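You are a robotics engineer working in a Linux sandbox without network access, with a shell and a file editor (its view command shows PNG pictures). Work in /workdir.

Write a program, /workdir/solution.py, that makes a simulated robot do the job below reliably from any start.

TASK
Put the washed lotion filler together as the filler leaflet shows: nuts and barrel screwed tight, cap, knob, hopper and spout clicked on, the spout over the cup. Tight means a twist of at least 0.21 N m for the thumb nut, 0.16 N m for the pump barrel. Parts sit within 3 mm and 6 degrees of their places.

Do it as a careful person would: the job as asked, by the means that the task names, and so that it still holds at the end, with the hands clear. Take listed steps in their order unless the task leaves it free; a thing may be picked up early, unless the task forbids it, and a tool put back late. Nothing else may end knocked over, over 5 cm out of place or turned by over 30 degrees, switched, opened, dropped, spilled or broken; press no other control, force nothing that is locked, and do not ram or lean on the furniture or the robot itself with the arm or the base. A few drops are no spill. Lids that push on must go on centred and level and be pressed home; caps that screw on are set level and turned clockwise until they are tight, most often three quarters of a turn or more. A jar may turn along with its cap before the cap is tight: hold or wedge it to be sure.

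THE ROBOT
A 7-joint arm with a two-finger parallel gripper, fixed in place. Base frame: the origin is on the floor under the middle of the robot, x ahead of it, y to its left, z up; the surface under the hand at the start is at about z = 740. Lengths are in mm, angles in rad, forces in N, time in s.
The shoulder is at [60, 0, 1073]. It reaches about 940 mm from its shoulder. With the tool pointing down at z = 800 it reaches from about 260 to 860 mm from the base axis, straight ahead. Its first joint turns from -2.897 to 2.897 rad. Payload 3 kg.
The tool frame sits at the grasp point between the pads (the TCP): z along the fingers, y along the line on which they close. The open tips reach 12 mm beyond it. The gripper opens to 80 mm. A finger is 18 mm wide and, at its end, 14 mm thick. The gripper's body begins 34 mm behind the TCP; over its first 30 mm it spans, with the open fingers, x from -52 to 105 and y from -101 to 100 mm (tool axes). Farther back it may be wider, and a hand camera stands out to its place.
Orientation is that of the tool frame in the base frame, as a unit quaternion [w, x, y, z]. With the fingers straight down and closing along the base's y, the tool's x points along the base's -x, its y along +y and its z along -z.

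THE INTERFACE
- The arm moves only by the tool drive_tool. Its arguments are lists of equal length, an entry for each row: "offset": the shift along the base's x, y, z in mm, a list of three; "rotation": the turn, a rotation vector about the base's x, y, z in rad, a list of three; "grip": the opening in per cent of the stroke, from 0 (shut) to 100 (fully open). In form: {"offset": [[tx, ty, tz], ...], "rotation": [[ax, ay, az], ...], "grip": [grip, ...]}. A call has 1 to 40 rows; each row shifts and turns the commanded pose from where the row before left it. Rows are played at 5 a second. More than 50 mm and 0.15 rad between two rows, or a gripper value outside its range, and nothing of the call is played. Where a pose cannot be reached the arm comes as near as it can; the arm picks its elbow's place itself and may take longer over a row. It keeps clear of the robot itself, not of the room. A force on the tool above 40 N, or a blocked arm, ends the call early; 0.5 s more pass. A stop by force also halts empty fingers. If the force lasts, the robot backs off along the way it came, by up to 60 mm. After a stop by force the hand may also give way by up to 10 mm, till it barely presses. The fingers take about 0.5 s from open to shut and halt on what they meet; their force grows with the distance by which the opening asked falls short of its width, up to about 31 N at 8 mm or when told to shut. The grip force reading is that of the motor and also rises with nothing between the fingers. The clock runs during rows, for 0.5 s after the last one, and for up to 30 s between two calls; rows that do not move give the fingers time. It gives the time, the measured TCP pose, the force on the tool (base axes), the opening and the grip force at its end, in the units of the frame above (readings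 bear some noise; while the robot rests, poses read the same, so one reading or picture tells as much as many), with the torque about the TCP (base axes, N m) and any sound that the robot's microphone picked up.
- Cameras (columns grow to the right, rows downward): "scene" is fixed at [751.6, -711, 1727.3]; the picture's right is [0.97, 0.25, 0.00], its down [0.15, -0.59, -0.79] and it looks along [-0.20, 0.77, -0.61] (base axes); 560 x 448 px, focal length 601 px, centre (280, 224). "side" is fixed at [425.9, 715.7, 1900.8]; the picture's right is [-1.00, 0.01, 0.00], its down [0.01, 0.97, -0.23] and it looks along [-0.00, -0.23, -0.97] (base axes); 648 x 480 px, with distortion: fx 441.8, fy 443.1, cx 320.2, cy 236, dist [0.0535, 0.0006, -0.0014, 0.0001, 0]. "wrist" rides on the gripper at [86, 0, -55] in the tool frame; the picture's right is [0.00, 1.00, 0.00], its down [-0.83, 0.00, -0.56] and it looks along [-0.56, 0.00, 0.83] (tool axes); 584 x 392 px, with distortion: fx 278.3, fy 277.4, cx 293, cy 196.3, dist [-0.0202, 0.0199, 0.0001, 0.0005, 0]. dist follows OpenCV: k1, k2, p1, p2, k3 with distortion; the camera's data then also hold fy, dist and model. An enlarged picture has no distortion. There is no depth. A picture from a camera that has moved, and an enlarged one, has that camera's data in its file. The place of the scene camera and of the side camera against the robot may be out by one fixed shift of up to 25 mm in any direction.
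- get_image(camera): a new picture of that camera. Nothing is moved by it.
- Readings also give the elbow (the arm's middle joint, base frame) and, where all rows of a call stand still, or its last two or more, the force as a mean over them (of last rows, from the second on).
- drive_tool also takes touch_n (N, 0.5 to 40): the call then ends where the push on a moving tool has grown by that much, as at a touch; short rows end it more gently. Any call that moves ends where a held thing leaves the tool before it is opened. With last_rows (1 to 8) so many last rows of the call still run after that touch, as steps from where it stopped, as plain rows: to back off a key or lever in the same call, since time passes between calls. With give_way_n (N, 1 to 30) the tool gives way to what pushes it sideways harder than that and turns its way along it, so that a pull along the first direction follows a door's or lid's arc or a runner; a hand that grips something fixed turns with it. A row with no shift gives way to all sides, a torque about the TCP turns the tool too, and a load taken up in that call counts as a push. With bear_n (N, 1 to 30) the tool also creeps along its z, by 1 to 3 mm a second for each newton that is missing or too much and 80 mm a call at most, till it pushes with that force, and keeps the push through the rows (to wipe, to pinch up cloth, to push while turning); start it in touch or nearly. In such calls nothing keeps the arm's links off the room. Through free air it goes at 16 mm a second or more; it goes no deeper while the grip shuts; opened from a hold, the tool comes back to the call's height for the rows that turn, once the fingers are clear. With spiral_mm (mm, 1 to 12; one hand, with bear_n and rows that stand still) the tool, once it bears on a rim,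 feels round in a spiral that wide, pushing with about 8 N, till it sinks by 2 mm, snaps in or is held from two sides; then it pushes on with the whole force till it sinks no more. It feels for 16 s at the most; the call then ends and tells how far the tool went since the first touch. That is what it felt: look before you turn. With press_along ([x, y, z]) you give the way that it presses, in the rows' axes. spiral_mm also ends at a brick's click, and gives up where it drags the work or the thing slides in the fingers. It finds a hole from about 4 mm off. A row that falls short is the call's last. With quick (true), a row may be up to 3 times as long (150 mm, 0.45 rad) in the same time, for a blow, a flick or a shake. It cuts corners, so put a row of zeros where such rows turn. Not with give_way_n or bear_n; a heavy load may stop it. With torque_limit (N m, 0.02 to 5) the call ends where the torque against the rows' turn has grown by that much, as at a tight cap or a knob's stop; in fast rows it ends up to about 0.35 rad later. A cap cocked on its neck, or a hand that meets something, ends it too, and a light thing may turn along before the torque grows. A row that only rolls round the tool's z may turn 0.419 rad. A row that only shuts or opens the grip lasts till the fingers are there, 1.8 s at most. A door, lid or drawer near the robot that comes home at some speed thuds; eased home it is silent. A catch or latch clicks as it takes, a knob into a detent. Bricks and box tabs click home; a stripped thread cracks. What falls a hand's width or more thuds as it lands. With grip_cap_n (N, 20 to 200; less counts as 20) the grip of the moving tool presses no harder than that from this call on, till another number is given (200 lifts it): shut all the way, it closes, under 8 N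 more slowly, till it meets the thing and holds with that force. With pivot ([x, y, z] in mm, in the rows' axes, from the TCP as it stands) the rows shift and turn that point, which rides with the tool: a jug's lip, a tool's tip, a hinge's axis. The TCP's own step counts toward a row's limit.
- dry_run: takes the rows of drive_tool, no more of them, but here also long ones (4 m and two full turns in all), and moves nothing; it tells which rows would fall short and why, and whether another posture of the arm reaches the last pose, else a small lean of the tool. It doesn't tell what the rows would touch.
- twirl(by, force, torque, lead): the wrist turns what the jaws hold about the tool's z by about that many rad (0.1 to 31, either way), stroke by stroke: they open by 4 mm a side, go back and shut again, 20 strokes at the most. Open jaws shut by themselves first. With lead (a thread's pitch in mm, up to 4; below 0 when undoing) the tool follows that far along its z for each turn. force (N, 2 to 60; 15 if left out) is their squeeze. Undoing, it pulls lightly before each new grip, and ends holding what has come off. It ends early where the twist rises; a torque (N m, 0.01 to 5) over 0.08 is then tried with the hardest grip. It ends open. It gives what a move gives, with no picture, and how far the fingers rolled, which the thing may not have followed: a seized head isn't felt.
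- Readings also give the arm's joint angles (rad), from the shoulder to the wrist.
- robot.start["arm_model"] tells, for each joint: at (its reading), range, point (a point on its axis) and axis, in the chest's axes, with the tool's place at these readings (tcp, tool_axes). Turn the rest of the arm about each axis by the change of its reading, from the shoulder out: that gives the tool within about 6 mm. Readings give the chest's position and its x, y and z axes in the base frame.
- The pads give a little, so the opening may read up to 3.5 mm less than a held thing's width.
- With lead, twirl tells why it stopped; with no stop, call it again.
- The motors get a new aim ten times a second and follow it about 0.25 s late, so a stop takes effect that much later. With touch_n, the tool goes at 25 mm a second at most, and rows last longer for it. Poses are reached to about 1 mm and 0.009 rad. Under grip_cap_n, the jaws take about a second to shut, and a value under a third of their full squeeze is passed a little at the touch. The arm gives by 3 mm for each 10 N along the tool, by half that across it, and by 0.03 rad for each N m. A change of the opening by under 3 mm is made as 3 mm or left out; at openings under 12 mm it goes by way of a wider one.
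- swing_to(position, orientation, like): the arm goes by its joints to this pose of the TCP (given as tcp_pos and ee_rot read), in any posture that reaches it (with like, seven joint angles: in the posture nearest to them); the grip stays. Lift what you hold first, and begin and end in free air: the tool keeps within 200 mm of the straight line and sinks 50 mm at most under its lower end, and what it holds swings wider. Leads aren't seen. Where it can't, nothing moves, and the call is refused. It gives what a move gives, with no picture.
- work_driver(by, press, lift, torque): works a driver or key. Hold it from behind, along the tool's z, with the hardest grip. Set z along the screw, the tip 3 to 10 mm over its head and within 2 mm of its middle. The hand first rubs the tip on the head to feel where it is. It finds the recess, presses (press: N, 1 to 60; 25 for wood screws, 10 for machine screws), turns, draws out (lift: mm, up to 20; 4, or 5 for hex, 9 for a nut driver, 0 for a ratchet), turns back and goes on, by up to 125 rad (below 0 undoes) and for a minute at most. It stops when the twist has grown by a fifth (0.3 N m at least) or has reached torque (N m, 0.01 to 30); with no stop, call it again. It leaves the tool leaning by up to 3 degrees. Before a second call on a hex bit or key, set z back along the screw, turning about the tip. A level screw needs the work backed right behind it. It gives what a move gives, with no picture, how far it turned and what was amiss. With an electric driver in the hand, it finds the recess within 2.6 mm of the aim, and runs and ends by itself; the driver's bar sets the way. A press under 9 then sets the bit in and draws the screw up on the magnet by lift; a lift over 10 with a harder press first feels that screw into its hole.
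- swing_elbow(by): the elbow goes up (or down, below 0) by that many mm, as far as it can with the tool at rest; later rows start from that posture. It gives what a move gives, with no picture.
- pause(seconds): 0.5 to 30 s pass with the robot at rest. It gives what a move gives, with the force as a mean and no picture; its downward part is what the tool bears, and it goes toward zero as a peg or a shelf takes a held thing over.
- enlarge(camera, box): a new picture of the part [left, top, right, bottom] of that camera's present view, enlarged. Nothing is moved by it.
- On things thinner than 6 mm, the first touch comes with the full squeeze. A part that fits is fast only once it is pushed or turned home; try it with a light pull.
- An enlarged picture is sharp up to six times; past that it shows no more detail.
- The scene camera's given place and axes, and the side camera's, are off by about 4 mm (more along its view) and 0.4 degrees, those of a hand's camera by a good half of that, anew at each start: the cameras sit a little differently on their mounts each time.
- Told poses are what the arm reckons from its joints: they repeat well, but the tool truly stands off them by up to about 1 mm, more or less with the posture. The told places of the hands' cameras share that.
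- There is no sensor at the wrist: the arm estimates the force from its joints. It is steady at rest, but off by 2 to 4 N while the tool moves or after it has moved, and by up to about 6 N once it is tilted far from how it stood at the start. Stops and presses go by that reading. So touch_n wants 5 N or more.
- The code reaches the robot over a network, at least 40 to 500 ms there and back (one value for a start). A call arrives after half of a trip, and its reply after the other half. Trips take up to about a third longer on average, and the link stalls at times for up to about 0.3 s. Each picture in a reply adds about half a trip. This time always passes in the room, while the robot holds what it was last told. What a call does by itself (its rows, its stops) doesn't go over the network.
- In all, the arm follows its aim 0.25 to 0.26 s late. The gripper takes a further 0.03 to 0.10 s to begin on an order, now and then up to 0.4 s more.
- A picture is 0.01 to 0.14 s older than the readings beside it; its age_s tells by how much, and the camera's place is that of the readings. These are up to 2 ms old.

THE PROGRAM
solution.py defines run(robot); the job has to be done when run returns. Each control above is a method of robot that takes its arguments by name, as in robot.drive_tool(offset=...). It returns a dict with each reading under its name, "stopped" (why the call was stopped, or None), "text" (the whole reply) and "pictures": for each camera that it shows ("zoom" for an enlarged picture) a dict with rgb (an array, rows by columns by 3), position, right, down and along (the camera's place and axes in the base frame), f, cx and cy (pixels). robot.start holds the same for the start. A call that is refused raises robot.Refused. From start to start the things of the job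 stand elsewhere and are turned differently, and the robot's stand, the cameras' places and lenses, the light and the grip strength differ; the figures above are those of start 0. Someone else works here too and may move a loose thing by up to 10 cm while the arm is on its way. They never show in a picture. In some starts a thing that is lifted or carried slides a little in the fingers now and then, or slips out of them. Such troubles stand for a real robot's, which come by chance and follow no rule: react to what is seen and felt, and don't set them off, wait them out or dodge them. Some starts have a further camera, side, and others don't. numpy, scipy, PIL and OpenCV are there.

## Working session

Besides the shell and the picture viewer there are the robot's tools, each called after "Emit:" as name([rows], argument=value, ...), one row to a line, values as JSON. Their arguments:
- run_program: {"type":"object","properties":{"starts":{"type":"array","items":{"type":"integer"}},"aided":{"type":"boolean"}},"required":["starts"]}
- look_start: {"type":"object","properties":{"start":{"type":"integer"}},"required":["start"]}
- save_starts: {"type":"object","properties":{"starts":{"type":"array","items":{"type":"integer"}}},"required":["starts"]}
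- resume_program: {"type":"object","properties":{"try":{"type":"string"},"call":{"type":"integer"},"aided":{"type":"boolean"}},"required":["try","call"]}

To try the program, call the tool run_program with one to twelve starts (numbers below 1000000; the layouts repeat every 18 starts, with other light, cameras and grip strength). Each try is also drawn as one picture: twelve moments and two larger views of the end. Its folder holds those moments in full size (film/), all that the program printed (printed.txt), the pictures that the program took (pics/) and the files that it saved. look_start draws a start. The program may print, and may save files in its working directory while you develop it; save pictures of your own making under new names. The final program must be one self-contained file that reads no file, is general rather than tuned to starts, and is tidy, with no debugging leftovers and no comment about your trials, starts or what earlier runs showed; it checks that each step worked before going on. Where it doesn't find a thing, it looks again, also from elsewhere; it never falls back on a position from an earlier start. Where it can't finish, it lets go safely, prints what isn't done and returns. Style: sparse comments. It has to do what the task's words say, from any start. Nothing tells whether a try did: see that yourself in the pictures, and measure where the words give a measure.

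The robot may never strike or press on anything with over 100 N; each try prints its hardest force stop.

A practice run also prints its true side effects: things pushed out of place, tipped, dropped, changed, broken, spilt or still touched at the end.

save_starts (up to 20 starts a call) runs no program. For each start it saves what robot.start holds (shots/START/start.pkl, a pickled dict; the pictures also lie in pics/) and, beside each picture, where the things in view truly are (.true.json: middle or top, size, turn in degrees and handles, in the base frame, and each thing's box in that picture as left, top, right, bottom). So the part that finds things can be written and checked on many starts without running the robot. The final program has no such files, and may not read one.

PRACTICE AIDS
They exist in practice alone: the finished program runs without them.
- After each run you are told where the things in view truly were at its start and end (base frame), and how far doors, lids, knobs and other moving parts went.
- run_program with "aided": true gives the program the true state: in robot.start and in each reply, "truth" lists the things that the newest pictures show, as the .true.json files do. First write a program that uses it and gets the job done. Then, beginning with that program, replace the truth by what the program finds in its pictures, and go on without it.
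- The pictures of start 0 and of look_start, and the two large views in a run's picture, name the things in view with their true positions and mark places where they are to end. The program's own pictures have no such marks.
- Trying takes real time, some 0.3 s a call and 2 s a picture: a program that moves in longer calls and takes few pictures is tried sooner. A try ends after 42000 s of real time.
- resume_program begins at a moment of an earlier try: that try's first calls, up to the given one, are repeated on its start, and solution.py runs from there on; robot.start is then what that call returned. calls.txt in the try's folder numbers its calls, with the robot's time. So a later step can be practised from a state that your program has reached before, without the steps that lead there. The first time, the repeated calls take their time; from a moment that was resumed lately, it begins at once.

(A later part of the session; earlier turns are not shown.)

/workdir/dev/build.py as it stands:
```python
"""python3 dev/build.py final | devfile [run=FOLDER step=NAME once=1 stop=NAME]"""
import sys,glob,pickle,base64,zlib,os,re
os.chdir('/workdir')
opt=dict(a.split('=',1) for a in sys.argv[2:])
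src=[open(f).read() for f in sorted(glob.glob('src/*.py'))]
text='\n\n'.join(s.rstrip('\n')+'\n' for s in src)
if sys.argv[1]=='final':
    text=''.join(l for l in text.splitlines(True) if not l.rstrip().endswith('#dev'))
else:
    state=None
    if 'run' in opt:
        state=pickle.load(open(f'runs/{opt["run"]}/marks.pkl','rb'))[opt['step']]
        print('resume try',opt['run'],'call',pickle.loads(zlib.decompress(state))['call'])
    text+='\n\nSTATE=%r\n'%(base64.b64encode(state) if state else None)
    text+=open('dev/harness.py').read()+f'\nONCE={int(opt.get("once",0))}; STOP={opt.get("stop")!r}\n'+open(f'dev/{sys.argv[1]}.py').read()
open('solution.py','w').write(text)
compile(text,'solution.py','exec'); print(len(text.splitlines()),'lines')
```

```bash
cd /workdir && export OMP_NUM_THREADS=1 && python3 dev/build.py job && wc -l src/*.py solution.py
```

```text
2079 lines
    98 src/00_head.py
   155 src/10_shape.py
   129 src/20_parts.py
   200 src/30_fit.py
   111 src/35_find.py
   233 src/40_arm.py
   176 src/50_scene.py
   346 src/60_plan.py
   369 src/70_work.py
   171 src/80_job.py
  2079 solution.py
  4067 total
```

```bash
cd /workdir && cat src/00_head.py src/40_arm.py
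```

```text
"""Assemble the hand lotion filler in the order of its leaflet.

Every part is found by fitting its known shape to pictures of the wrist camera, gripped where
a model of the hand and arm has room, measured again in the fingers, and set down by feel.
"""
import contextlib
import copy
import functools
import itertools

import cv2
import numpy as np
from scipy.spatial import ConvexHull, cKDTree
from scipy.spatial.transform import Rotation

TABLE = 740.0
TRAY = TABLE + 5.0
EX, EY, EZ = np.eye(3)


class Failed(Exception):
    """A step did not work out."""


# ---------------------------------------------------------------- geometry

def unit(v):
    v = np.asarray(v, float)
    return v / np.maximum(np.linalg.norm(v, axis=-1, keepdims=True), 1e-12)


def rot(v):
    return Rotation.from_rotvec(np.asarray(v, float)).as_matrix()


def rotvec(R):
    return Rotation.from_matrix(R).as_rotvec()


def pose(p=(0, 0, 0), R=np.eye(3)):
    T = np.eye(4)
    T[:3, :3], T[:3, 3] = R, p
    return T


def inv(T):
    return pose(-T[:3, :3].T @ T[:3, 3], T[:3, :3].T)


def apply(T, points):
    return np.asarray(points, float) @ T[:3, :3].T + T[:3, 3]


def shifted(T, d):
    return pose(T[:3, 3] + d, T[:3, :3])


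def backed(tool, distance):
    return shifted(tool, -distance * tool[:3, 2])


def turned(T, w, about=None):
    """T turned by the rotation vector w about a point (its own origin by default)."""
    c = T[:3, 3] if about is None else np.asarray(about, float)
    R = rot(w)
    return pose(c + R @ (T[:3, 3] - c), R @ T[:3, :3])


def heading(angle):
    return np.array([np.cos(angle), np.sin(angle), 0.0])


def bearing(v):
    return float(np.arctan2(v[1], v[0]))


def wrap(angle):
    return (angle + np.pi) % (2 * np.pi) - np.pi


def angle_between(a, b):
    return float(np.arctan2(np.linalg.norm(np.cross(a, b)), np.dot(a, b)))


def swing(a, b):
    """The shortest rotation vector that takes direction a to direction b."""
    return unit(np.cross(a, b)) * angle_between(a, b)


def across(axis):
    u = unit(np.cross(axis, EX if abs(axis[0]) < 0.9 else EY))
    return u, np.cross(axis, u)


def fingers_down(yaw, lean=0.0):
    """Tool axes with the camera looking towards yaw; lean > 0 swings the fingertips that way."""
    return rot(EZ * yaw) @ rot(-EY * lean) @ np.diag([-1.0, 1.0, -1.0])

# ---------------------------------------------------------------- the arm

FLIP = np.diag([-1.0, 1.0, -1.0])


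def camera_pose(picture):
    axes = np.array([picture["right"], picture["down"], picture["along"]], float).T
    return pose(picture["position"], Rotation.from_matrix(axes).as_matrix())


class Chain:
    """The arm's kinematics, for many poses at once."""

    def __init__(self, start):
        model = start["arm_model"]
        chest = pose(start["chest position"], np.array(start["chest axes"], float).T)
        self.at, self.range = np.array(model["at"]), np.array(model["range"])
        self.point = apply(chest, model["point"])
        self.axis = unit(model["axis"]) @ chest[:3, :3].T
        self.tool = chest @ pose(model["tcp"], Rotation.from_matrix(np.array(model["tool_axes"]).T).as_matrix())

    def forward(self, q):
        """Tool poses, and a point and the direction of each joint's axis."""
        R, p = np.tile(np.eye(3), (len(q), 1, 1)), np.zeros((len(q), 3))
        points, axes = [], []
        for k in range(7):
            points.append(R @ self.point[k] + p)
            axes.append(R @ self.axis[k])
            R = R @ rot((q[:, k:k + 1] - self.at[k]) * self.axis[k])
            p = points[-1] - R @ self.point[k]
        T = np.tile(np.eye(4), (len(q), 1, 1))
        T[:, :3, :3], T[:, :3, 3] = R, p
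        return T @ self.tool, np.stack(points, 1), np.stack(axes, 1)

    def azimuth(self, T):
        return np.arctan2(T[..., 1, 3] - self.point[0, 1], T[..., 0, 3] - self.point[0, 0])

    def stretch(self, tools):
        """How far the wrist is from the shoulder, at the least."""
        axis = tools[..., :3, 2]
        back = self.point[0] - tools[..., :3, 3] + 207 * axis
        return np.hypot(np.sum(back * axis, axis=-1), np.linalg.norm(np.cross(back, axis), axis=-1) - 88)

    def draw_in(self, tools, stretch):
        """Shift the tool poses towards the robot until the arm is stretched no further than that."""
        for _ in range(4):
            tools[:, :3, 3] -= unit(tools[:, :3, 3] * [1, 1, 0]) * np.maximum(self.stretch(tools) - stretch, 0)[:, None]
        return tools

    def solve(self, goals):
        """Joint angles with the elbow up, and how far each posture is from its limits (< 0: no reach)."""
        azimuth = self.azimuth(goals)
        middle = self.range[6].mean()
        q = np.tile([0, 0.5, 0, 1.8, 0, 0.85, 0], (len(goals), 1))
        q[:, 0] = azimuth
        q[:, 6] = middle + wrap(azimuth - np.arctan2(-goals[:, 0, 1], goals[:, 1, 1]) - middle)
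        low, high = self.range.T + [[0, 0, 0, 0.4, 0, 0, -1], [0, 0, 0, 0, 0, 0, 1]]
        for step in range(30):
            T, points, axes = self.forward(q)
            miss = np.c_[(goals[:, :3, 3] - T[:, :3, 3]) / 400, rotvec(goals[:, :3, :3] @ T[:, :3, :3].swapaxes(1, 2))]
            J = np.concatenate([np.cross(axes, T[:, None, :3, 3] - points) / 400, axes], 2).swapaxes(1, 2)
            back = J.swapaxes(1, 2) @ np.linalg.inv(J @ J.swapaxes(1, 2) + (3e-3 if step < 20 else 2e-4) * np.eye(6))
            wish = np.zeros_like(q)
            if step < 20:
                wish[:, 2], wish[:, 4] = -0.3 * q[:, 2], -0.06 * q[:, 4]
            dq = wish + (back @ (miss - (J @ wish[..., None])[..., 0])[..., None])[..., 0]
            dq /= np.maximum(np.abs(dq).max(axis=1, keepdims=True) / 0.3, 1)
            q = np.clip(q + dq, low, high)
        room = np.minimum(q - self.range[:, 0], self.range[:, 1] - q)
        room[:, 3] = np.minimum(room[:, 3], q[:, 3] - 0.62)
        return q, np.where(np.linalg.norm(miss, axis=1) < 0.006, room.min(axis=1), -1.0)

    def links(self, q):
        """The wrist and forearm as capsules: two ends and a radius."""
        _, points, axes = self.forward(q)
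        wrist, side, fore = points[:, 5], axes[:, 5], axes[:, 4]
        neck = points[:, 6] + axes[:, 6] * np.sum((wrist - points[:, 6]) * axes[:, 6], axis=1, keepdims=True)
        return [(wrist - 8 * side, wrist + 80 * side, 57), (wrist, neck, 54), (wrist, wrist - 384 * fore, 60),
                (wrist + 80 * side, wrist + 45 * side - 200 * fore, 50)]

    def angles(self, T, q):
        """Yaw, pitch and roll of the tool, the yaw unwound as the wrist joint is."""
        a = Rotation.from_matrix(T[:3, :3] @ FLIP).as_euler("ZYX")
        near = self.azimuth(T) - q[6]
        a[0] = near + wrap(a[0] - near)
        return a


class Arm:
    def __init__(self, robot):
        self.robot, self.reading = robot, robot.start
        self.chain = Chain(robot.start)
        picture = robot.start["pictures"]["wrist"]
        self.told = inv(pose(robot.start["tcp_pos"], self.chain.tool[:3, :3])) @ camera_pose(picture)
        self.mount = self.told.copy()
        self.lens = View(picture, None, self.mount, 0.0)
        self.asked = min(float(self.reading["opening"]), 80.0)
        self.bias = np.zeros(3)
        self.aim = self.tool
        self.snaps = self.pops = 0

    @property
    def tool(self):
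        w, x, y, z = self.reading["ee_rot"]
        return pose(self.bias + self.reading["tcp_pos"], Rotation.from_quat([x, y, z, w]).as_matrix())

    @property
    def joints(self):
        return np.array(self.reading["joint angles"], float)

    @property
    def opening(self):
        return float(self.reading["opening"])

    @property
    def force(self):
        return np.array(self.reading.get("mean force", self.reading["ft_force"]), float)

    @property
    def clicks(self):
        """How many parts were heard to snap on and not to pop off again."""
        return self.snaps - self.pops

    @property
    def astray(self):
        """How far the wrist and the forearm are from where the usual posture has them."""
        links = self.chain.links(np.array([self.joints, self.chain.solve(self.tool[None])[0][0]]))
        return max(np.linalg.norm(ends[0] - ends[1]) for ends in links[3][:2])

    def call(self, name, **arguments):
        try:
            self.reading = getattr(self.robot, name)(**arguments)
        except self.robot.Refused as why:
            raise Failed(f"the robot refused {name}: {why}")
        heard = str(self.reading.get("heard"))
        self.snaps, self.pops = self.snaps + heard.count("snap"), self.pops + heard.count("pop")
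        if name != "drive_tool":
            self.aim = self.tool
        return self.reading["stopped"] or ("out of reach" if "out of reach" in self.reading["text"] else None)

    def rows(self, shifts, turns=None, rest=0, **options):
        """Play rows of shifts and turns, then rest rows; tells why it stopped early, if it did."""
        shifts = np.reshape(np.asarray(shifts, float), (-1, 3))
        turns = np.zeros_like(shifts) if turns is None else np.asarray(turns, float)
        padded = [np.vstack([part, np.zeros((rest, 3))]) for part in (shifts, turns)]
        for k in range(0, len(padded[0]), 40):
            offset, rotation = (part[k:k + 40].tolist() for part in padded)
            stopped = self.call("drive_tool", offset=offset, rotation=rotation, grip=[self.asked / 0.8] * len(offset), **options)
            if stopped:
                break
        self.reckon(shifts, turns, stopped)
        return stopped

    def reckon(self, shifts, turns, stopped):
        """Keep track of the commanded pose, from which the tool strays by its dead band and its give."""
        tool = self.tool
        if not stopped:
            for shift, turn in zip(shifts, turns):
                self.aim = shifted(turned(self.aim, turn), shift)
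        elif "measured one" in stopped or "reach" in stopped or np.abs(turns).sum() > 1e-6 or not shifts.any():
            self.aim = tool
        else:
            way = unit(shifts.sum(axis=0))
            self.aim = shifted(self.aim, way * ((tool[:3, 3] - self.aim[:3, 3]) @ way))
        log('   lag', self.miss(self.aim)[0], self.miss(self.aim)[1] * 1000, 'after', shifts[-1:], turns[-1:] * 1000) if LAG else 0  #dev

    def follow(self, path, speed=200.0, rest=1, **options):
        """Move through tool poses, starting and ending gently."""
        poses = np.array([self.aim] + list(path))
        turn = rotvec(poses[1:, :3, :3] @ poses[:-1, :3, :3].swapaxes(1, 2))
        shift = np.diff(poses[:, :3, 3], axis=0)
        cost = np.maximum(np.linalg.norm(shift, axis=1) / (speed / 5), np.linalg.norm(turn, axis=1) / 0.13) + 1e-6
        total = np.r_[0, np.cumsum(cost)]
        pace = np.ones(int(np.ceil(total[-1])) + 1 if total[-1] > 0.3 else 1)
        pace[[0, -1]] = 0.5
        marks = np.r_[0, np.cumsum(pace)] / pace.sum() * total[-1]
        k = np.clip(np.searchsorted(total, marks) - 1, 0, len(cost) - 1)
        share = ((marks - total[k]) / cost[k])[:, None]
        places, axes = poses[k, :3, 3] + share * shift[k], rot(share * turn[k]) @ poses[k, :3, :3]
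        return self.rows(np.diff(places, axis=0), rotvec(axes[1:] @ axes[:-1].swapaxes(1, 2)), rest, **options)

    def miss(self, goal):
        tool = self.tool
        return goal[:3, 3] - tool[:3, 3], rotvec(goal[:3, :3] @ tool[:3, :3].T)

    def trim(self, goal, way=-EZ, idle=EZ):
        """Arrive along way and about the axis idle, so that the dead band leaves little error across them."""
        for _ in range(3):
            near = shifted(turned(goal, idle * 0.027), -way * 4)
            shift, turn = near[:3, 3] - self.aim[:3, 3], rotvec(near[:3, :3] @ self.aim[:3, :3].T)
            n = int(max(np.linalg.norm(shift) / 15, np.linalg.norm(turn) / 0.08)) + 1
            self.rows([shift / n] * n + [way * 2] * 2, [turn / n] * n + [idle * -0.0135] * 2, rest=1)
            shift, turn = self.miss(goal)
            shift, turn = shift - way * (shift @ way), turn - idle * (turn @ idle)
            log('  trim', shift, turn * 1000)  #dev
            if np.linalg.norm(shift) < 0.55 and np.linalg.norm(turn) < 0.005:
                break
            self.aim = shifted(turned(self.aim, -0.5 * turn), -0.5 * shift)

    def lower(self, distance, touch, way=-EZ, step=5.0):
        """Go straight on; tells whether something was touched."""
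        n = int(np.ceil(distance / step))
        return n > 0 and bool(self.rows([way * distance / n] * n, touch_n=touch))

    def unload(self):
        """Take the commanded pose back to the tool, so that it presses on nothing."""
        self.rows([-self.miss(self.aim)[0] / 2] * 2, rest=2)

    def grip(self, width):
        self.asked = float(np.clip(width, 0, 80))
        self.rows([], rest=4)

    def preview(self, tool):
        """The geometry of the view that the wrist camera would have at a tool pose."""
        view = copy.copy(self.lens)
        view.tool, view.mount, view.opening = tool, self.mount, self.opening
        return view

    def picture(self, points=None, box=None):
        """An enlarged wrist picture that holds the given points. Its camera data also true up the tool's place."""
        if box is None:
            frame = self.lens.size
            pixels = np.clip(self.preview(self.tool).project(points), 0, frame)
            low, high = pixels.min(axis=0), pixels.max(axis=0)
            size = frame * np.clip(((high - low + 12) / frame).max(), 0.17, 1.0)
            low = np.clip((low + high - size) / 2, 0, frame - size)
            box = np.r_[low, low + size]
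        picture = self.robot.enlarge(camera="wrist", box=[int(b) for b in box])["pictures"]["zoom"]
        view = View(picture, camera_pose(picture) @ inv(self.told), self.mount, self.opening)
        keep_view(view, picture)  #dev
        drift = view.tool[:3, 3] - self.tool[:3, 3]
        self.bias, self.aim = self.bias + drift, shifted(self.aim, drift)
        return view
```

```bash
cd /workdir && cat src/80_job.py
```

```text
# ---------------------------------------------------------------- the job

class Step:
    """A step of the leaflet. A thread is its pitch and the twist to reach; a push, the height and opening to press at."""

    def __init__(self, name, target, offset, rise, rest=0.0, fall=False, thread=None, push=None, click=False):
        self.name, self.thread, self.push, self.click = name, thread, push, click
        self.seat = Site(pose(offset), target, rise, rest, fall, press=bool(push) and not fall)


STEPS = [
    Step("block", "base", (0, ROW_Y, PLATE), 65),
    Step("valve 1", "block", (-PORT_X, 0, 12), 16),
    Step("valve 2", "block", (PORT_X, 0, 12), 16),
    Step("gasket", "base", (0, ROW_Y, 39), 37, 7, fall=True),
    Step("cover", "base", (0, ROW_Y, 43.1), 33),
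    Step("nut 1", "base", (-STUD_X, ROW_Y, 53.4), 22, 7.2, thread=(1.25, 0.3)),
    Step("nut 2", "base", (STUD_X, ROW_Y, 53.4), 22, 7.2, thread=(1.25, 0.3)),
    Step("barrel", "cover", (0, 0, 10.4), 12.5, 6, thread=(3.0, 0.25)),
    Step("piston", "barrel", (0, 0, 11.6), 84),
    Step("cap", "piston", (0, 0, 71), 64, 16, fall=True, push=(18, 16), click=True),
    Step("collar", "piston", (0, 0, 89), 46),
    Step("knob", "piston", (0, 0, 120.8), 14.5, 1.2, push=(27, 0), click=True),
    Step("cup", "base", (*RING, PLATE), 4),
    Step("spout", "cover", (PORT_X, 0, 10.4), 16.5, 1.3, push=(33, 12), click=True),
    Step("hopper", "cover", (-PORT_X, 0, 10.4), 12.5, 1.3, push=(110, 44), click=True),
    Step("lid", "hopper", (0, 0, 103), 7.5, push=(30, 0)),
]


class Job(Worker):
    clicks_due = 0

    def get_ready(self):
        self.calibrate()
        for shift in (0, 6, -6):
            missing = self.survey(shift)
            if not missing:
                return self.scene.furnish()
        raise Failed(f"not to be seen: {', '.join(missing)}")

    def carry(self, name, first, site, last):
        """Take a part to a site and leave it in the fingers there; tells False if it has to be planned anew."""
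        if not self.take(name, first):
            return False
        self.move([shifted(self.arm.aim, EZ * 35)], 40.0)
        self.weigh_up()
        self.set_down(site, last)
        return True

    def make_room(self, name, sites):
        """Put aside one loose part that is in the hand's way at one of the sites; tells whether there was one."""
        movable = [step.name for step in STEPS if step.name in self.scene.places and step.name not in self.scene.built]
        for site in sites:
            for other in self.planner.obstacles(name, site, [part for part in movable if part not in STRIPS]):
                merit, move = self.planner.next_move(other, None)
                if merit > 0.02:
                    if self.carry(other, *move):
                        self.let_go()
                    return True
        return False

    def bring(self, step):
        """Take the part to its seat, by way of other places where it needs a new hold."""
        name, arm = step.name, self.arm
        for _ in range(9):
            if arm.astray > 15:
                self.stand_clear()
            merit, move = self.planner.next_move(name, step.seat)
            if merit < 0.04 and self.make_room(name, [Site(self.scene.places[name]), step.seat]):
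                continue
            if merit < 0.08 and name in STRIPS and self.drag_near(name):
                continue
            if not move:
                raise Failed(f"there is no hold on the {name}")
            if self.carry(name, *move):
                _, site, grasp = move
                if site is not step.seat:
                    self.let_go()
                    continue
                if site.press and grasp.hold.can_press and (arm.clicks < self.clicks_due or not step.click):
                    self.press(27 if step.click else 12)
                return self.let_go()
        raise Failed(f"the {name} cannot be brought to its seat")

    def sits(self, step, height=0.0):
        """Whether the part is seen to sit at that height over its seat."""
        name, scene, shape = step.name, self.scene, shape_of(step.name)
        views = [self.picture(apply(step.seat.at(scene, height), shape.skin))]
        droop, most = (0.05, 0.12) if name == "spout" else (0.04, 0.022) if name in STRIPS else (0.01, 0.08)
        for doubtful in (False, True):
            if doubtful:
                scene.follow_base(views)
            seat = step.seat.at(scene, height)
            fit = fit_shape(shape, seat, views, (1, 1, 2, droop, droop, 0.03), scene.others(name, *FIXTURES), centre=seat[:3, 3])
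            off = inv(seat) @ fit.T
            turn = rotvec(off[:3, :3])
            log('  confirm', name, off[:3, 3], np.degrees(turn), f'score {fit.score:.2f} seen {fit.seen:.2f}'); record('fit', name, fit.T, views); tell(kind_of(name))  #dev
            miss = np.linalg.norm(off[:3, 3])
            if fit.score > 0.5 and miss < (3.5 if doubtful else 2.2) and np.linalg.norm(turn[:2]) < most and abs(turn[2]) < 0.065:
                scene.places[name] = pose([*fit.T[:2, 3], seat[2, 3]], seat[:3, :3])
                return True
        return False

    def click_home(self, step, pops):
        """Press the part until it clicks; after a pop, also the earlier ones that may have come loose."""
        for done in [step, step] + STEPS[:STEPS.index(step)][::-1]:
            if done.push and self.arm.clicks < self.clicks_due and (done is step or self.arm.pops > pops):
                self.push_home(done.name, done.seat, *done.push)

    def install(self, step):
        name, seat, scene, pops = step.name, step.seat, self.scene, self.arm.pops
        if name not in scene.built:
            self.bring(step)
            if not self.sits(step, seat.rest if step.thread else 0.0):
                raise Failed(f"the {name} does not sit in its place")
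            scene.built.append(name)
        if step.thread:
            self.screw_tight(name, seat, *step.thread)
        elif self.arm.clicks < self.clicks_due:
            self.click_home(step, pops)
        else:
            return
        if not self.sits(step) or (step.click and self.arm.clicks < self.clicks_due):
            if step.click:
                scene.built.remove(name)
            raise Failed(f"the {name} is not home")

    def recover(self):
        """Put down what is in the fingers, and look the table over again."""
        self.arm.unload()
        if self.holding():
            self.put_back()
        self.stand_clear()
        self.survey()

    def carry_out(self, step):
        self.clicks_due = self.arm.clicks + step.click
        for attempt in range(7):
            try:
                if attempt:
                    self.recover()
                if step.name not in self.scene.places:
                    raise Failed(f"the {step.name} is not to be seen")
                return self.install(step)
            except Failed as why:
                print(f"{step.name}: {why}")
                if ONCE: raise  #dev
        raise Failed(f"gave up on the {step.name}")

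    def withdraw(self):
        """End with the fingers empty and clear of everything."""
        self.arm.unload()
        for action in (self.put_back, self.put_down_here):
            with contextlib.suppress(Failed):
                if self.holding():
                    action()
        with contextlib.suppress(Failed):
            self.stand_clear()


def run(robot):
    job, left = Job(robot), list(STEPS)
    try:
        job.get_ready()
        while left:
            job.carry_out(left[0])
            left.pop(0)
    except Failed as why:
        print(f"Stopped: {why}. Not done: {', '.join(step.name for step in left)}.")
    job.withdraw()
```

```bash
cd /workdir && cat src/70_work.py
```

```text
# ---------------------------------------------------------------- handling

PARTS = ("base", "tray 1", "tray 2", "cover", "gasket", "block", "lid", "knob", "hopper", "barrel", "piston", "cap",
         "valve 1", "valve 2", "nut 1", "nut 2", "spout", "collar", "cup")
AROUND = np.vstack([np.eye(3), -np.eye(3)])


class Worker:
    def __init__(self, robot):
        self.arm, self.scene = Arm(robot), Scene()
        self.planner = Planner(self.arm, self.scene)
        self.held = self.grasp = self.grip = self.origin = None

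    @property
    def load(self):
        return (shape_of(self.held), self.grip) if self.held else None

    # ------------------------------------------------------------ moving

    def holding(self):
        if self.held and self.arm.opening < self.grasp.hold.width - 5:
            self.scene.last[self.held], self.held = self.arm.tool, None
        return bool(self.held)

    def check_grip(self):
        name = self.held
        if name and not self.holding():
            raise Failed(f"the {name} slipped out of the fingers")

    def move(self, path, speed=160.0, **options):
        stopped = len(path) and self.arm.follow(path, speed, **options)
        self.check_grip()
        if stopped:
            raise Failed(f"the arm stopped on its way: {stopped}")

    def travel(self, goal, opening=None):
        """Up, across and gently down. The fingers open or shut only on the way across."""
        arm = self.arm
        opening = arm.asked if opening is None else opening
        self.planner.shunned.append(goal)
        up, over, down = self.planner.route(goal, max(opening, arm.opening), self.load)
        self.move(up, rest=0)
        arm.asked = opening
        self.move(over)
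        self.move(down, 25.0, touch_n=15)
        shift, turn = arm.miss(goal)
        log('travel', goal[:3, 3], 'tops', over[[0, -1], 2, 3].round(), 'miss', np.linalg.norm([shift, turn], axis=1) * [1, 100], 'astray', round(arm.astray))  #dev
        if np.linalg.norm(shift) > 6 or np.linalg.norm(turn) > 0.05:
            raise Failed("the arm did not get where it was to go")
        self.planner.shunned.pop()

    def stand_clear(self):
        """Raise the empty hand well above the parts, and bring the elbow back up."""
        arm = self.arm
        azimuth = bearing(arm.tool[:3, 3])
        self.travel(pose(heading(azimuth) * 560 + EZ * (TABLE + 340), fingers_down(azimuth)))
        posture = arm.chain.solve(arm.tool[None])[0][0]
        if np.abs(posture - arm.joints).max() > 0.15:
            arm.call("swing_to", position=arm.reading["tcp_pos"], orientation=arm.reading["ee_rot"], like=posture.tolist())

    # ------------------------------------------------------------ looking

    def picture(self, points, margin=8.0):
        view = self.arm.picture((points[:, None] + margin * AROUND).reshape(-1, 3))
        view.loads = [self.load] if self.held else []
        return view

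    def station(self, azimuth):
        self.travel(pose(heading(azimuth) * 660 + EZ * (TABLE + 360), fingers_down(azimuth + np.pi / 2, -0.6)), 80)

    def calibrate(self):
        arm = self.arm
        for azimuth in (0.4, 0.0, 0.8):
            self.station(azimuth)
            views = []
            for opening in (80, 55, 30):
                arm.grip(opening)
                views.append(arm.picture(apply(arm.tool, pad_shape(opening + 16).edges[:, None, :3] + 8 * AROUND).reshape(-1, 3)))
            score = calibrate(arm.mount, views)
            log('calibrated', (inv(arm.told) @ arm.mount)[:3, 3], f'{score:.2f}')  #dev
            if score > 0.5:
                return
            arm.mount[:] = arm.told
        raise Failed("the camera does not see the finger pads")

    def survey(self, shift=0.0):
        """Look over the whole table from above and find every loose part that is not where it was."""
        scene, views = self.scene, []
        azimuths = np.radians(np.linspace(-45, 100, 12) + shift)
        for azimuth in azimuths[::1 if bearing(self.arm.tool[:3, 3]) < azimuths.mean() else -1]:
            self.station(azimuth)
            views.append(self.arm.picture(box=np.tile(self.arm.lens.size, 2) * [0.175, 0.175, 0.825, 0.825]))
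        if scene.built and scene.follow_base(views) < 0.5:
            apart = Scene()
            if not apart.find(["base"], views):
                scene.move_base(apart.places["base"])
        stray = []
        for name in PARTS:
            if name not in scene.places:
                stray.append(name)
            elif name not in (*scene.built, *FIXTURES) and not (name == "base" and scene.built):
                fit = scene.locate(name, scene.places[name], views)
                scene.places[name] = fit.T
                stray += [name] * int(fit.score < 0.65)
        missing = scene.find(stray, views)
        log('survey: stray', stray if len(stray) < 9 else len(stray), 'missing', missing, *[f'{n} {show(scene.places[n])}' for n in stray if n in scene.places and len(stray) < 9])  #dev
        return missing

    def sight(self, name, views):
        """Fit a loose part again from close by."""
        old = self.scene.places[name]
        fit = self.scene.locate(name, old, views, sag=1.5)
        T = fit.T
        if SYMMETRY[kind_of(name)] > 2 and T[:3, 2] @ old[:3, 2] > 0:
            T = pose(T[:3, 3], rot(swing(old[:3, 2], T[:3, 2])) @ old[:3, :3])
        log('  sight', name, show(T), 'moved', T[:3, 3] - old[:3, 3], f'score {fit.score:.2f} seen {fit.seen:.2f}'); record('fit', name, T, views)  #dev
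        if judge(shape_of(name), T, views[-1:], self.scene.others(name, "rails")).score < 0.55:
            raise Failed(f"the {name} is not where it was")
        self.scene.places[name] = T
        change = inv(old) @ T
        return np.linalg.norm(change[:3, 3]) < 8 and np.linalg.norm(rotvec(change[:3, :3])) < 0.2

    def weigh_up(self):
        """Measure how the held part sits in the fingers, where it may have slid."""
        shape = shape_of(self.held)
        view = self.picture(apply(self.arm.tool @ self.grip, shape.skin), 12)
        view.loads, tool = [], view.tool

        def fit_from(slide, tip, slack):
            T = shifted(turned(tool @ self.grip, tool[:3, 1] * tip, tool[:3, 3]), -EZ * slide)
            return fit_shape(shape, T, [view], slack, reach=(5, 3, 1.5, 0.8, 0.5), axes=tool[:3, :3], centre=tool[:3, 3])

        roll = 0.05 if self.held in ("spout", "cover") else 0.01
        fit = fit_from(0, 0, (2, 1, 1, roll, 0.04, roll))
        if fit.score < 0.72:
            others = [fit_from(slide, tip, (3, 1, 3, 2 * roll, 0.1, 2 * roll)) for slide in (0, 4, 8, 13) for tip in (0, -0.12, 0.12, -0.3, 0.3)]
            fit = max([fit] + [other for other in others if other.score > fit.score + 0.03], key=lambda fit: fit.score)
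        change = inv(tool) @ fit.T @ inv(self.grip)
        log('  in hand', self.held, change[:3, 3], rotvec(change[:3, :3]) * 100, f'score {fit.score:.2f} seen {fit.seen:.2f}'); record('hand', self.held, fit.T, [view])  #dev
        if fit.score < 0.45:
            raise Failed(f"the {self.held} does not sit in the fingers as it should")
        self.grip = inv(tool) @ fit.T

    def aim_at(self, site, spin):
        """Hold the part beside its seat so that the camera sees where it enters, and measure the target there."""
        arm, scene, target = self.arm, self.scene, site.target
        shape, T, wide = shape_of(target), scene.places[target], self.held in STRIPS
        entries = apply(site.at(scene, site.rise), [(x, 0, 0) for x in ((-STUD_X, STUD_X) if wide else (0,))])
        radius = 14 if wide else min(shape_of(self.held).skin[:, 0].max(), 27) + 6
        tool = site.at(scene, site.rise) @ spin @ inv(self.grip)
        side = unit(tool[:3, 1] * [1, 1, 0])
        offsets = np.array([x * np.cross(side, EZ) + y * side + z * EZ
                            for x in (0, -30, 30) for y in (0, -40, 40, -70, 70) for z in (20, 50)])
        merit = self.planner.merits([shifted(tool, d) for d in offsets], arm.opening, load=self.load)
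        for k in np.flatnonzero(merit):
            view = arm.preview(shifted(tool, offsets[k]))
            view.loads = [self.load]
            trace = Trace(view, shape, T, scene.others(target, *FIXTURES))
            near = np.linalg.norm(apply(T, trace.points)[:, None] - entries, axis=2) < radius + 6
            merit[k] = merit[k] ** 0.3 * (np.sqrt(trace.weight @ near).sum() + 0.01) / (1 + np.linalg.norm(offsets[k]) / 300)
        if not merit.any():
            raise Failed(f"there is no room to look at the {target}")
        first = offsets[np.argmax(merit)]
        second = offsets[np.argmax(merit * np.minimum(np.linalg.norm(offsets - first, axis=1), 90))]
        views = []
        for offset in (first, second):
            self.travel(shifted(tool, offset))
            views.append(self.picture(entries, radius + 12))

        def measure():
            return fit_shape(shape, scene.places[target], views, (2, 2, 1, 0, 0, 0.01 * wide), scene.others(target, *FIXTURES))

        fit = measure()
        if fit.score < 0.75:
            scene.follow_base(views)
            fit = measure()
        log('  target', target, first.round(), second.round(), 'moved', fit.T[:3, 3] - T[:3, 3], f'yaw {np.degrees(bearing(fit.T[:3, 0])):.2f} score {fit.score:.2f} seen {fit.seen:.2f}'); record('fit', target, fit.T, views)  #dev
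        if fit.score < 0.58:
            raise Failed(f"the {target} is not where it was")
        scene.places[target] = fit.T

    # ------------------------------------------------------------ taking and leaving

    def take(self, name, grasp):
        """Grip a loose part; tells False if it lies so differently that the hold has to be chosen anew."""
        arm, scene, hold = self.arm, self.scene, grasp.hold
        views = []
        for back in (75, 34):
            near = backed(scene.places[name] @ grasp.spin @ hold.T, back)
            self.move([near], 25.0, touch_n=12) if views else self.travel(near, grasp.opening)
            views.append(self.picture(scene.cloud([name])))
            if not self.sight(name, views):
                self.move([backed(arm.aim, 75 - back)])
                return False
        T = scene.places[name] @ grasp.spin
        tool = T @ hold.T
        way = tool[:3, 2]
        arm.trim(backed(tool, 28), way, tool[:3, 1] if name in STRIPS else way)
        touched = arm.lower(np.clip(arm.miss(tool)[0] @ way - 1, 28, 31), 10, way)
        if np.linalg.norm(arm.miss(tool)[0]) > (3 if touched else 4.5):
            self.planner.shunned.append(tool)
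            arm.unload()
            self.move([backed(tool, 75)], 60.0)
            raise Failed(f"the fingers met something beside the {name}")
        arm.grip(0)
        off = apply(inv(arm.tool), tool[:3, 3])
        log('  gripped', name, arm.opening, arm.reading['grasp_force'], 'off', off, arm.force)  #dev
        if not -4.5 < arm.opening - hold.width < 2:
            gripped = arm.opening
            arm.grip(grasp.opening)
            self.move([backed(tool, 75)], 60.0)
            raise Failed(f"the fingers shut to {gripped:.0f} mm on the {name}")
        self.held, self.grasp, self.grip = name, grasp, shifted(inv(hold.T), off * [1, 0, 1])
        self.origin = scene.places.pop(name) @ grasp.spin, grasp
        return True

    def let_go(self):
        arm = self.arm
        arm.unload()
        self.scene.places[self.held] = arm.tool @ self.grip
        self.held = None
        arm.grip(self.grasp.opening)
        self.move([backed(arm.aim, 75)], 60.0)

    def put_back(self):
        """Return the held part to where it was taken, by feel alone."""
        place, self.grasp = self.origin
        tool = place @ inv(self.grip)
        self.travel(shifted(tool, EZ * 35))
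        self.arm.trim(shifted(tool, EZ * 25))
        self.put_down_here()

    def put_down_here(self):
        self.arm.lower(apply(self.arm.tool @ self.grip, shape_of(self.held).skin)[:, 2].min() - TABLE + 3, 7, step=2.5)
        self.let_go()

    def sink(self, site, spin):
        """Lower the held part into a site by feel; tells whether it got there."""
        arm = self.arm

        def gap():
            self.check_grip()
            return (arm.tool @ self.grip)[2, 3] - site.at(self.scene, site.rest)[2, 3]

        tool = site.at(self.scene, site.rise + 4) @ spin @ inv(self.grip)
        arm.trim(tool, idle=unit(tool[:3, 1] * [1, 1, 0]) if self.held in STRIPS else EZ)
        for attempt, touch in enumerate((7, 12, 12)):
            if attempt == 2 and site.target:
                arm.rows([], rest=3, bear_n=9, spiral_mm=3)
                arm.aim = arm.tool
            if not arm.lower(gap() - 4 * (not site.fall), touch) and not site.fall:
                arm.lower(gap() + 3, touch, step=1.5)
            log(f'  sink gap {gap():.2f}', 'off', (arm.tool @ self.grip)[:2, 3] - site.at(self.scene)[:2, 3], arm.force)  #dev
            if gap() < 1.6:
                return True
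        arm.unload()
        self.move([shifted(arm.aim, EZ * (site.rise - site.rest - gap() + 15))], 40.0)
        return False

    def set_down(self, site, grasp):
        """Bring the held part to rest in a site, still in the fingers."""
        for _ in range(3):
            if site.target:
                self.aim_at(site, grasp.spin)
            self.travel(site.at(self.scene, site.rise + 20) @ grasp.spin @ inv(self.grip))
            self.weigh_up()
            if self.sink(site, grasp.spin):
                self.grasp = grasp
                return
        raise Failed(f"the {self.held} does not go in")

    def drag_near(self, name):
        """Pull a strip that lies out of reach closer by its near end; tells whether that could be tried."""
        arm, T = self.arm, self.scene.places[name]
        end = -np.sign(T[:3, 0] @ T[:3, 3])
        options = [(hold, spin) for along in (60, -60, 85, -85, 100, -100) for hold in top_holds(name, along)
                   for spin in spins_of(name, T) if (spin @ hold.T)[0, 3] * end > 0]
        merit, opened = self.planner.rate([T @ spin @ hold.T for hold, spin in options], [hold.openings for hold, _ in options],
                                          [name], backs=(35, 75))
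        best = np.argmax(merit * [hold.merit for hold, _ in options])
        if not merit[best] or np.linalg.norm(T[:2, 3]) < 780:
            return False
        if self.take(name, Grasp(*options[best], opened[best])):
            self.move([shifted(arm.aim, EZ * 7)], 20.0)
            self.move([shifted(arm.aim, unit(T[:3, 0] * [1, 1, 0]) * end * 70)], 25.0, touch_n=14)
            arm.lower(10, 7, step=1.5)
            self.let_go()
        return True

    # ------------------------------------------------------------ fastening

    def press(self, most):
        """Push down bit by bit until a snap is heard or that force is reached."""
        arm = self.arm
        clicks = arm.clicks
        arm.rows([], rest=3)
        start, top, force = arm.force, arm.tool[2, 3], np.zeros(3)
        inward = -unit(arm.tool[:3, 3] * [1, 1, 0])
        for _ in range(24):
            if arm.clicks > clicks or force[2] > most or top - arm.tool[2, 3] > 4:
                break
            stopped = arm.rows([-1.2 * EZ + 0.28 * force * [1, 1, 0] + 0.36 * inward * (force[2] > 1.5)], rest=2)
            force = arm.force - start
            if stopped:
                break
        log(f'  pressed {top - arm.tool[2, 3]:.1f}', force, 'snap' * (arm.clicks > clicks))  #dev
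        arm.unload()

    def push_home(self, name, seat, height, opening):
        """Press a part down with the fingertips, if there is room for that."""
        arm, point = self.arm, apply(seat.at(self.scene), EZ * height)
        tools = [pose(point - R @ [9 * np.sign(lean), 0, 12], R) for lean in (0, -0.7, 0.7, -0.85, 0.85, -1, 1)
                 for R in (fingers_down(yaw, lean) for yaw in np.arange(24) * np.pi / 12)]
        own = apply(self.scene.places[name], shape_of(name).skin)
        own = own[own[:, 2] > point[2] + 8]
        tools = [shifted(tool, EZ * 4) for tool in tools if HAND_BOXES.distance(apply(inv(tool), own)) > 4
                 and finger_boxes(opening).distance(apply(inv(tool), own)) > 1]
        merit = self.planner.merits(tools, opening, [name], seat.target, rises=(8,), backs=(30, 60))
        if not merit.any():
            return
        tool = tools[int(np.argmax(merit))]
        self.travel(backed(tool, 60), opening)
        self.move([shifted(tool, EZ * 6)], 25.0, touch_n=12)
        arm.trim(shifted(tool, EZ * 2))
        clicks = arm.clicks
        arm.lower(10, 6, step=1.5)
        log(f'  tips touch {arm.tool[2, 3] - tool[2, 3] + 4:.1f}', tool[:3, 2])  #dev
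        if arm.clicks == clicks:
            self.press(32)
        arm.unload()
        self.move([shifted(arm.aim, EZ * 5), backed(shifted(arm.aim, EZ * 5), 60)], 60.0)
        if arm.clicks == clicks:
            self.planner.shunned.append(tool)

    def screw_tight(self, name, seat, pitch, torque):
        """Turn a part in strokes, within the widest sector in which the hand has room, until it is tight."""
        arm, hold = self.arm, holds(kind_of(name))[0]
        opening, bottom = hold.width + 16, seat.at(self.scene)[:3, 3]
        centre = np.r_[bottom[:2], self.scene.places[name][2, 3] + hold.T[2, 3]]
        yaws = bearing(bottom) - arm.chain.range[6].mean() - np.arange(-2.4, 2.41, 0.1)
        tools = [pose(centre, fingers_down(yaw)) for yaw in yaws]
        free = self.planner.merits(tools, opening + 4, [name], seat.target, rises=(bottom[2] - self.scene.places[name][2, 3],), backs=(40,)) > 0.25
        runs = [list(run) for good, run in itertools.groupby(range(len(yaws)), free.__getitem__) if good]
        sector = max(runs, key=len, default=[])
        if len(sector) < 7:
            raise Failed(f"there is no room to turn the {name}")
        spare = max(len(sector) - 19, 2) // 2
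        first, stroke = tools[sector[spare]], yaws[sector[spare]] - yaws[sector[-1 - spare]]
        log('  sector', len(sector), 'stroke', round(stroke, 2))  #dev
        self.travel(backed(first, 45), opening)
        arm.trim(backed(first, 28))
        if arm.lower(28, 10):
            raise Failed(f"the fingers met something beside the {name}")
        rolled = 0.0
        while rolled < 2 * np.pi * (seat.rest / pitch + 2.5):
            q0 = arm.joints[6]  #dev
            stopped = arm.call("twirl", by=stroke, force=15, torque=torque, lead=pitch)
            rolled += float(arm.reading.get("fingers rolled", 0.0))
            log(f'  twirl rolled {rolled:.1f} dq7 {arm.joints[6] - q0:.2f}', arm.tool[:3, 3] - centre, arm.reading.get('strokes'))  #dev
            if stopped:
                break
            arm.asked = opening
            down = min(rolled * pitch / (2 * np.pi), centre[2] - hold.T[2, 3] - bottom[2] + 0.5)
            self.move([shifted(first, -EZ * down)])
        arm.asked = opening
        self.move([backed(arm.tool, 75)], 60.0)
        if not stopped or "twist" not in stopped:
            raise Failed(f"the {name} did not come tight: {stopped}")
        self.scene.places[name] = seat.at(self.scene)
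```

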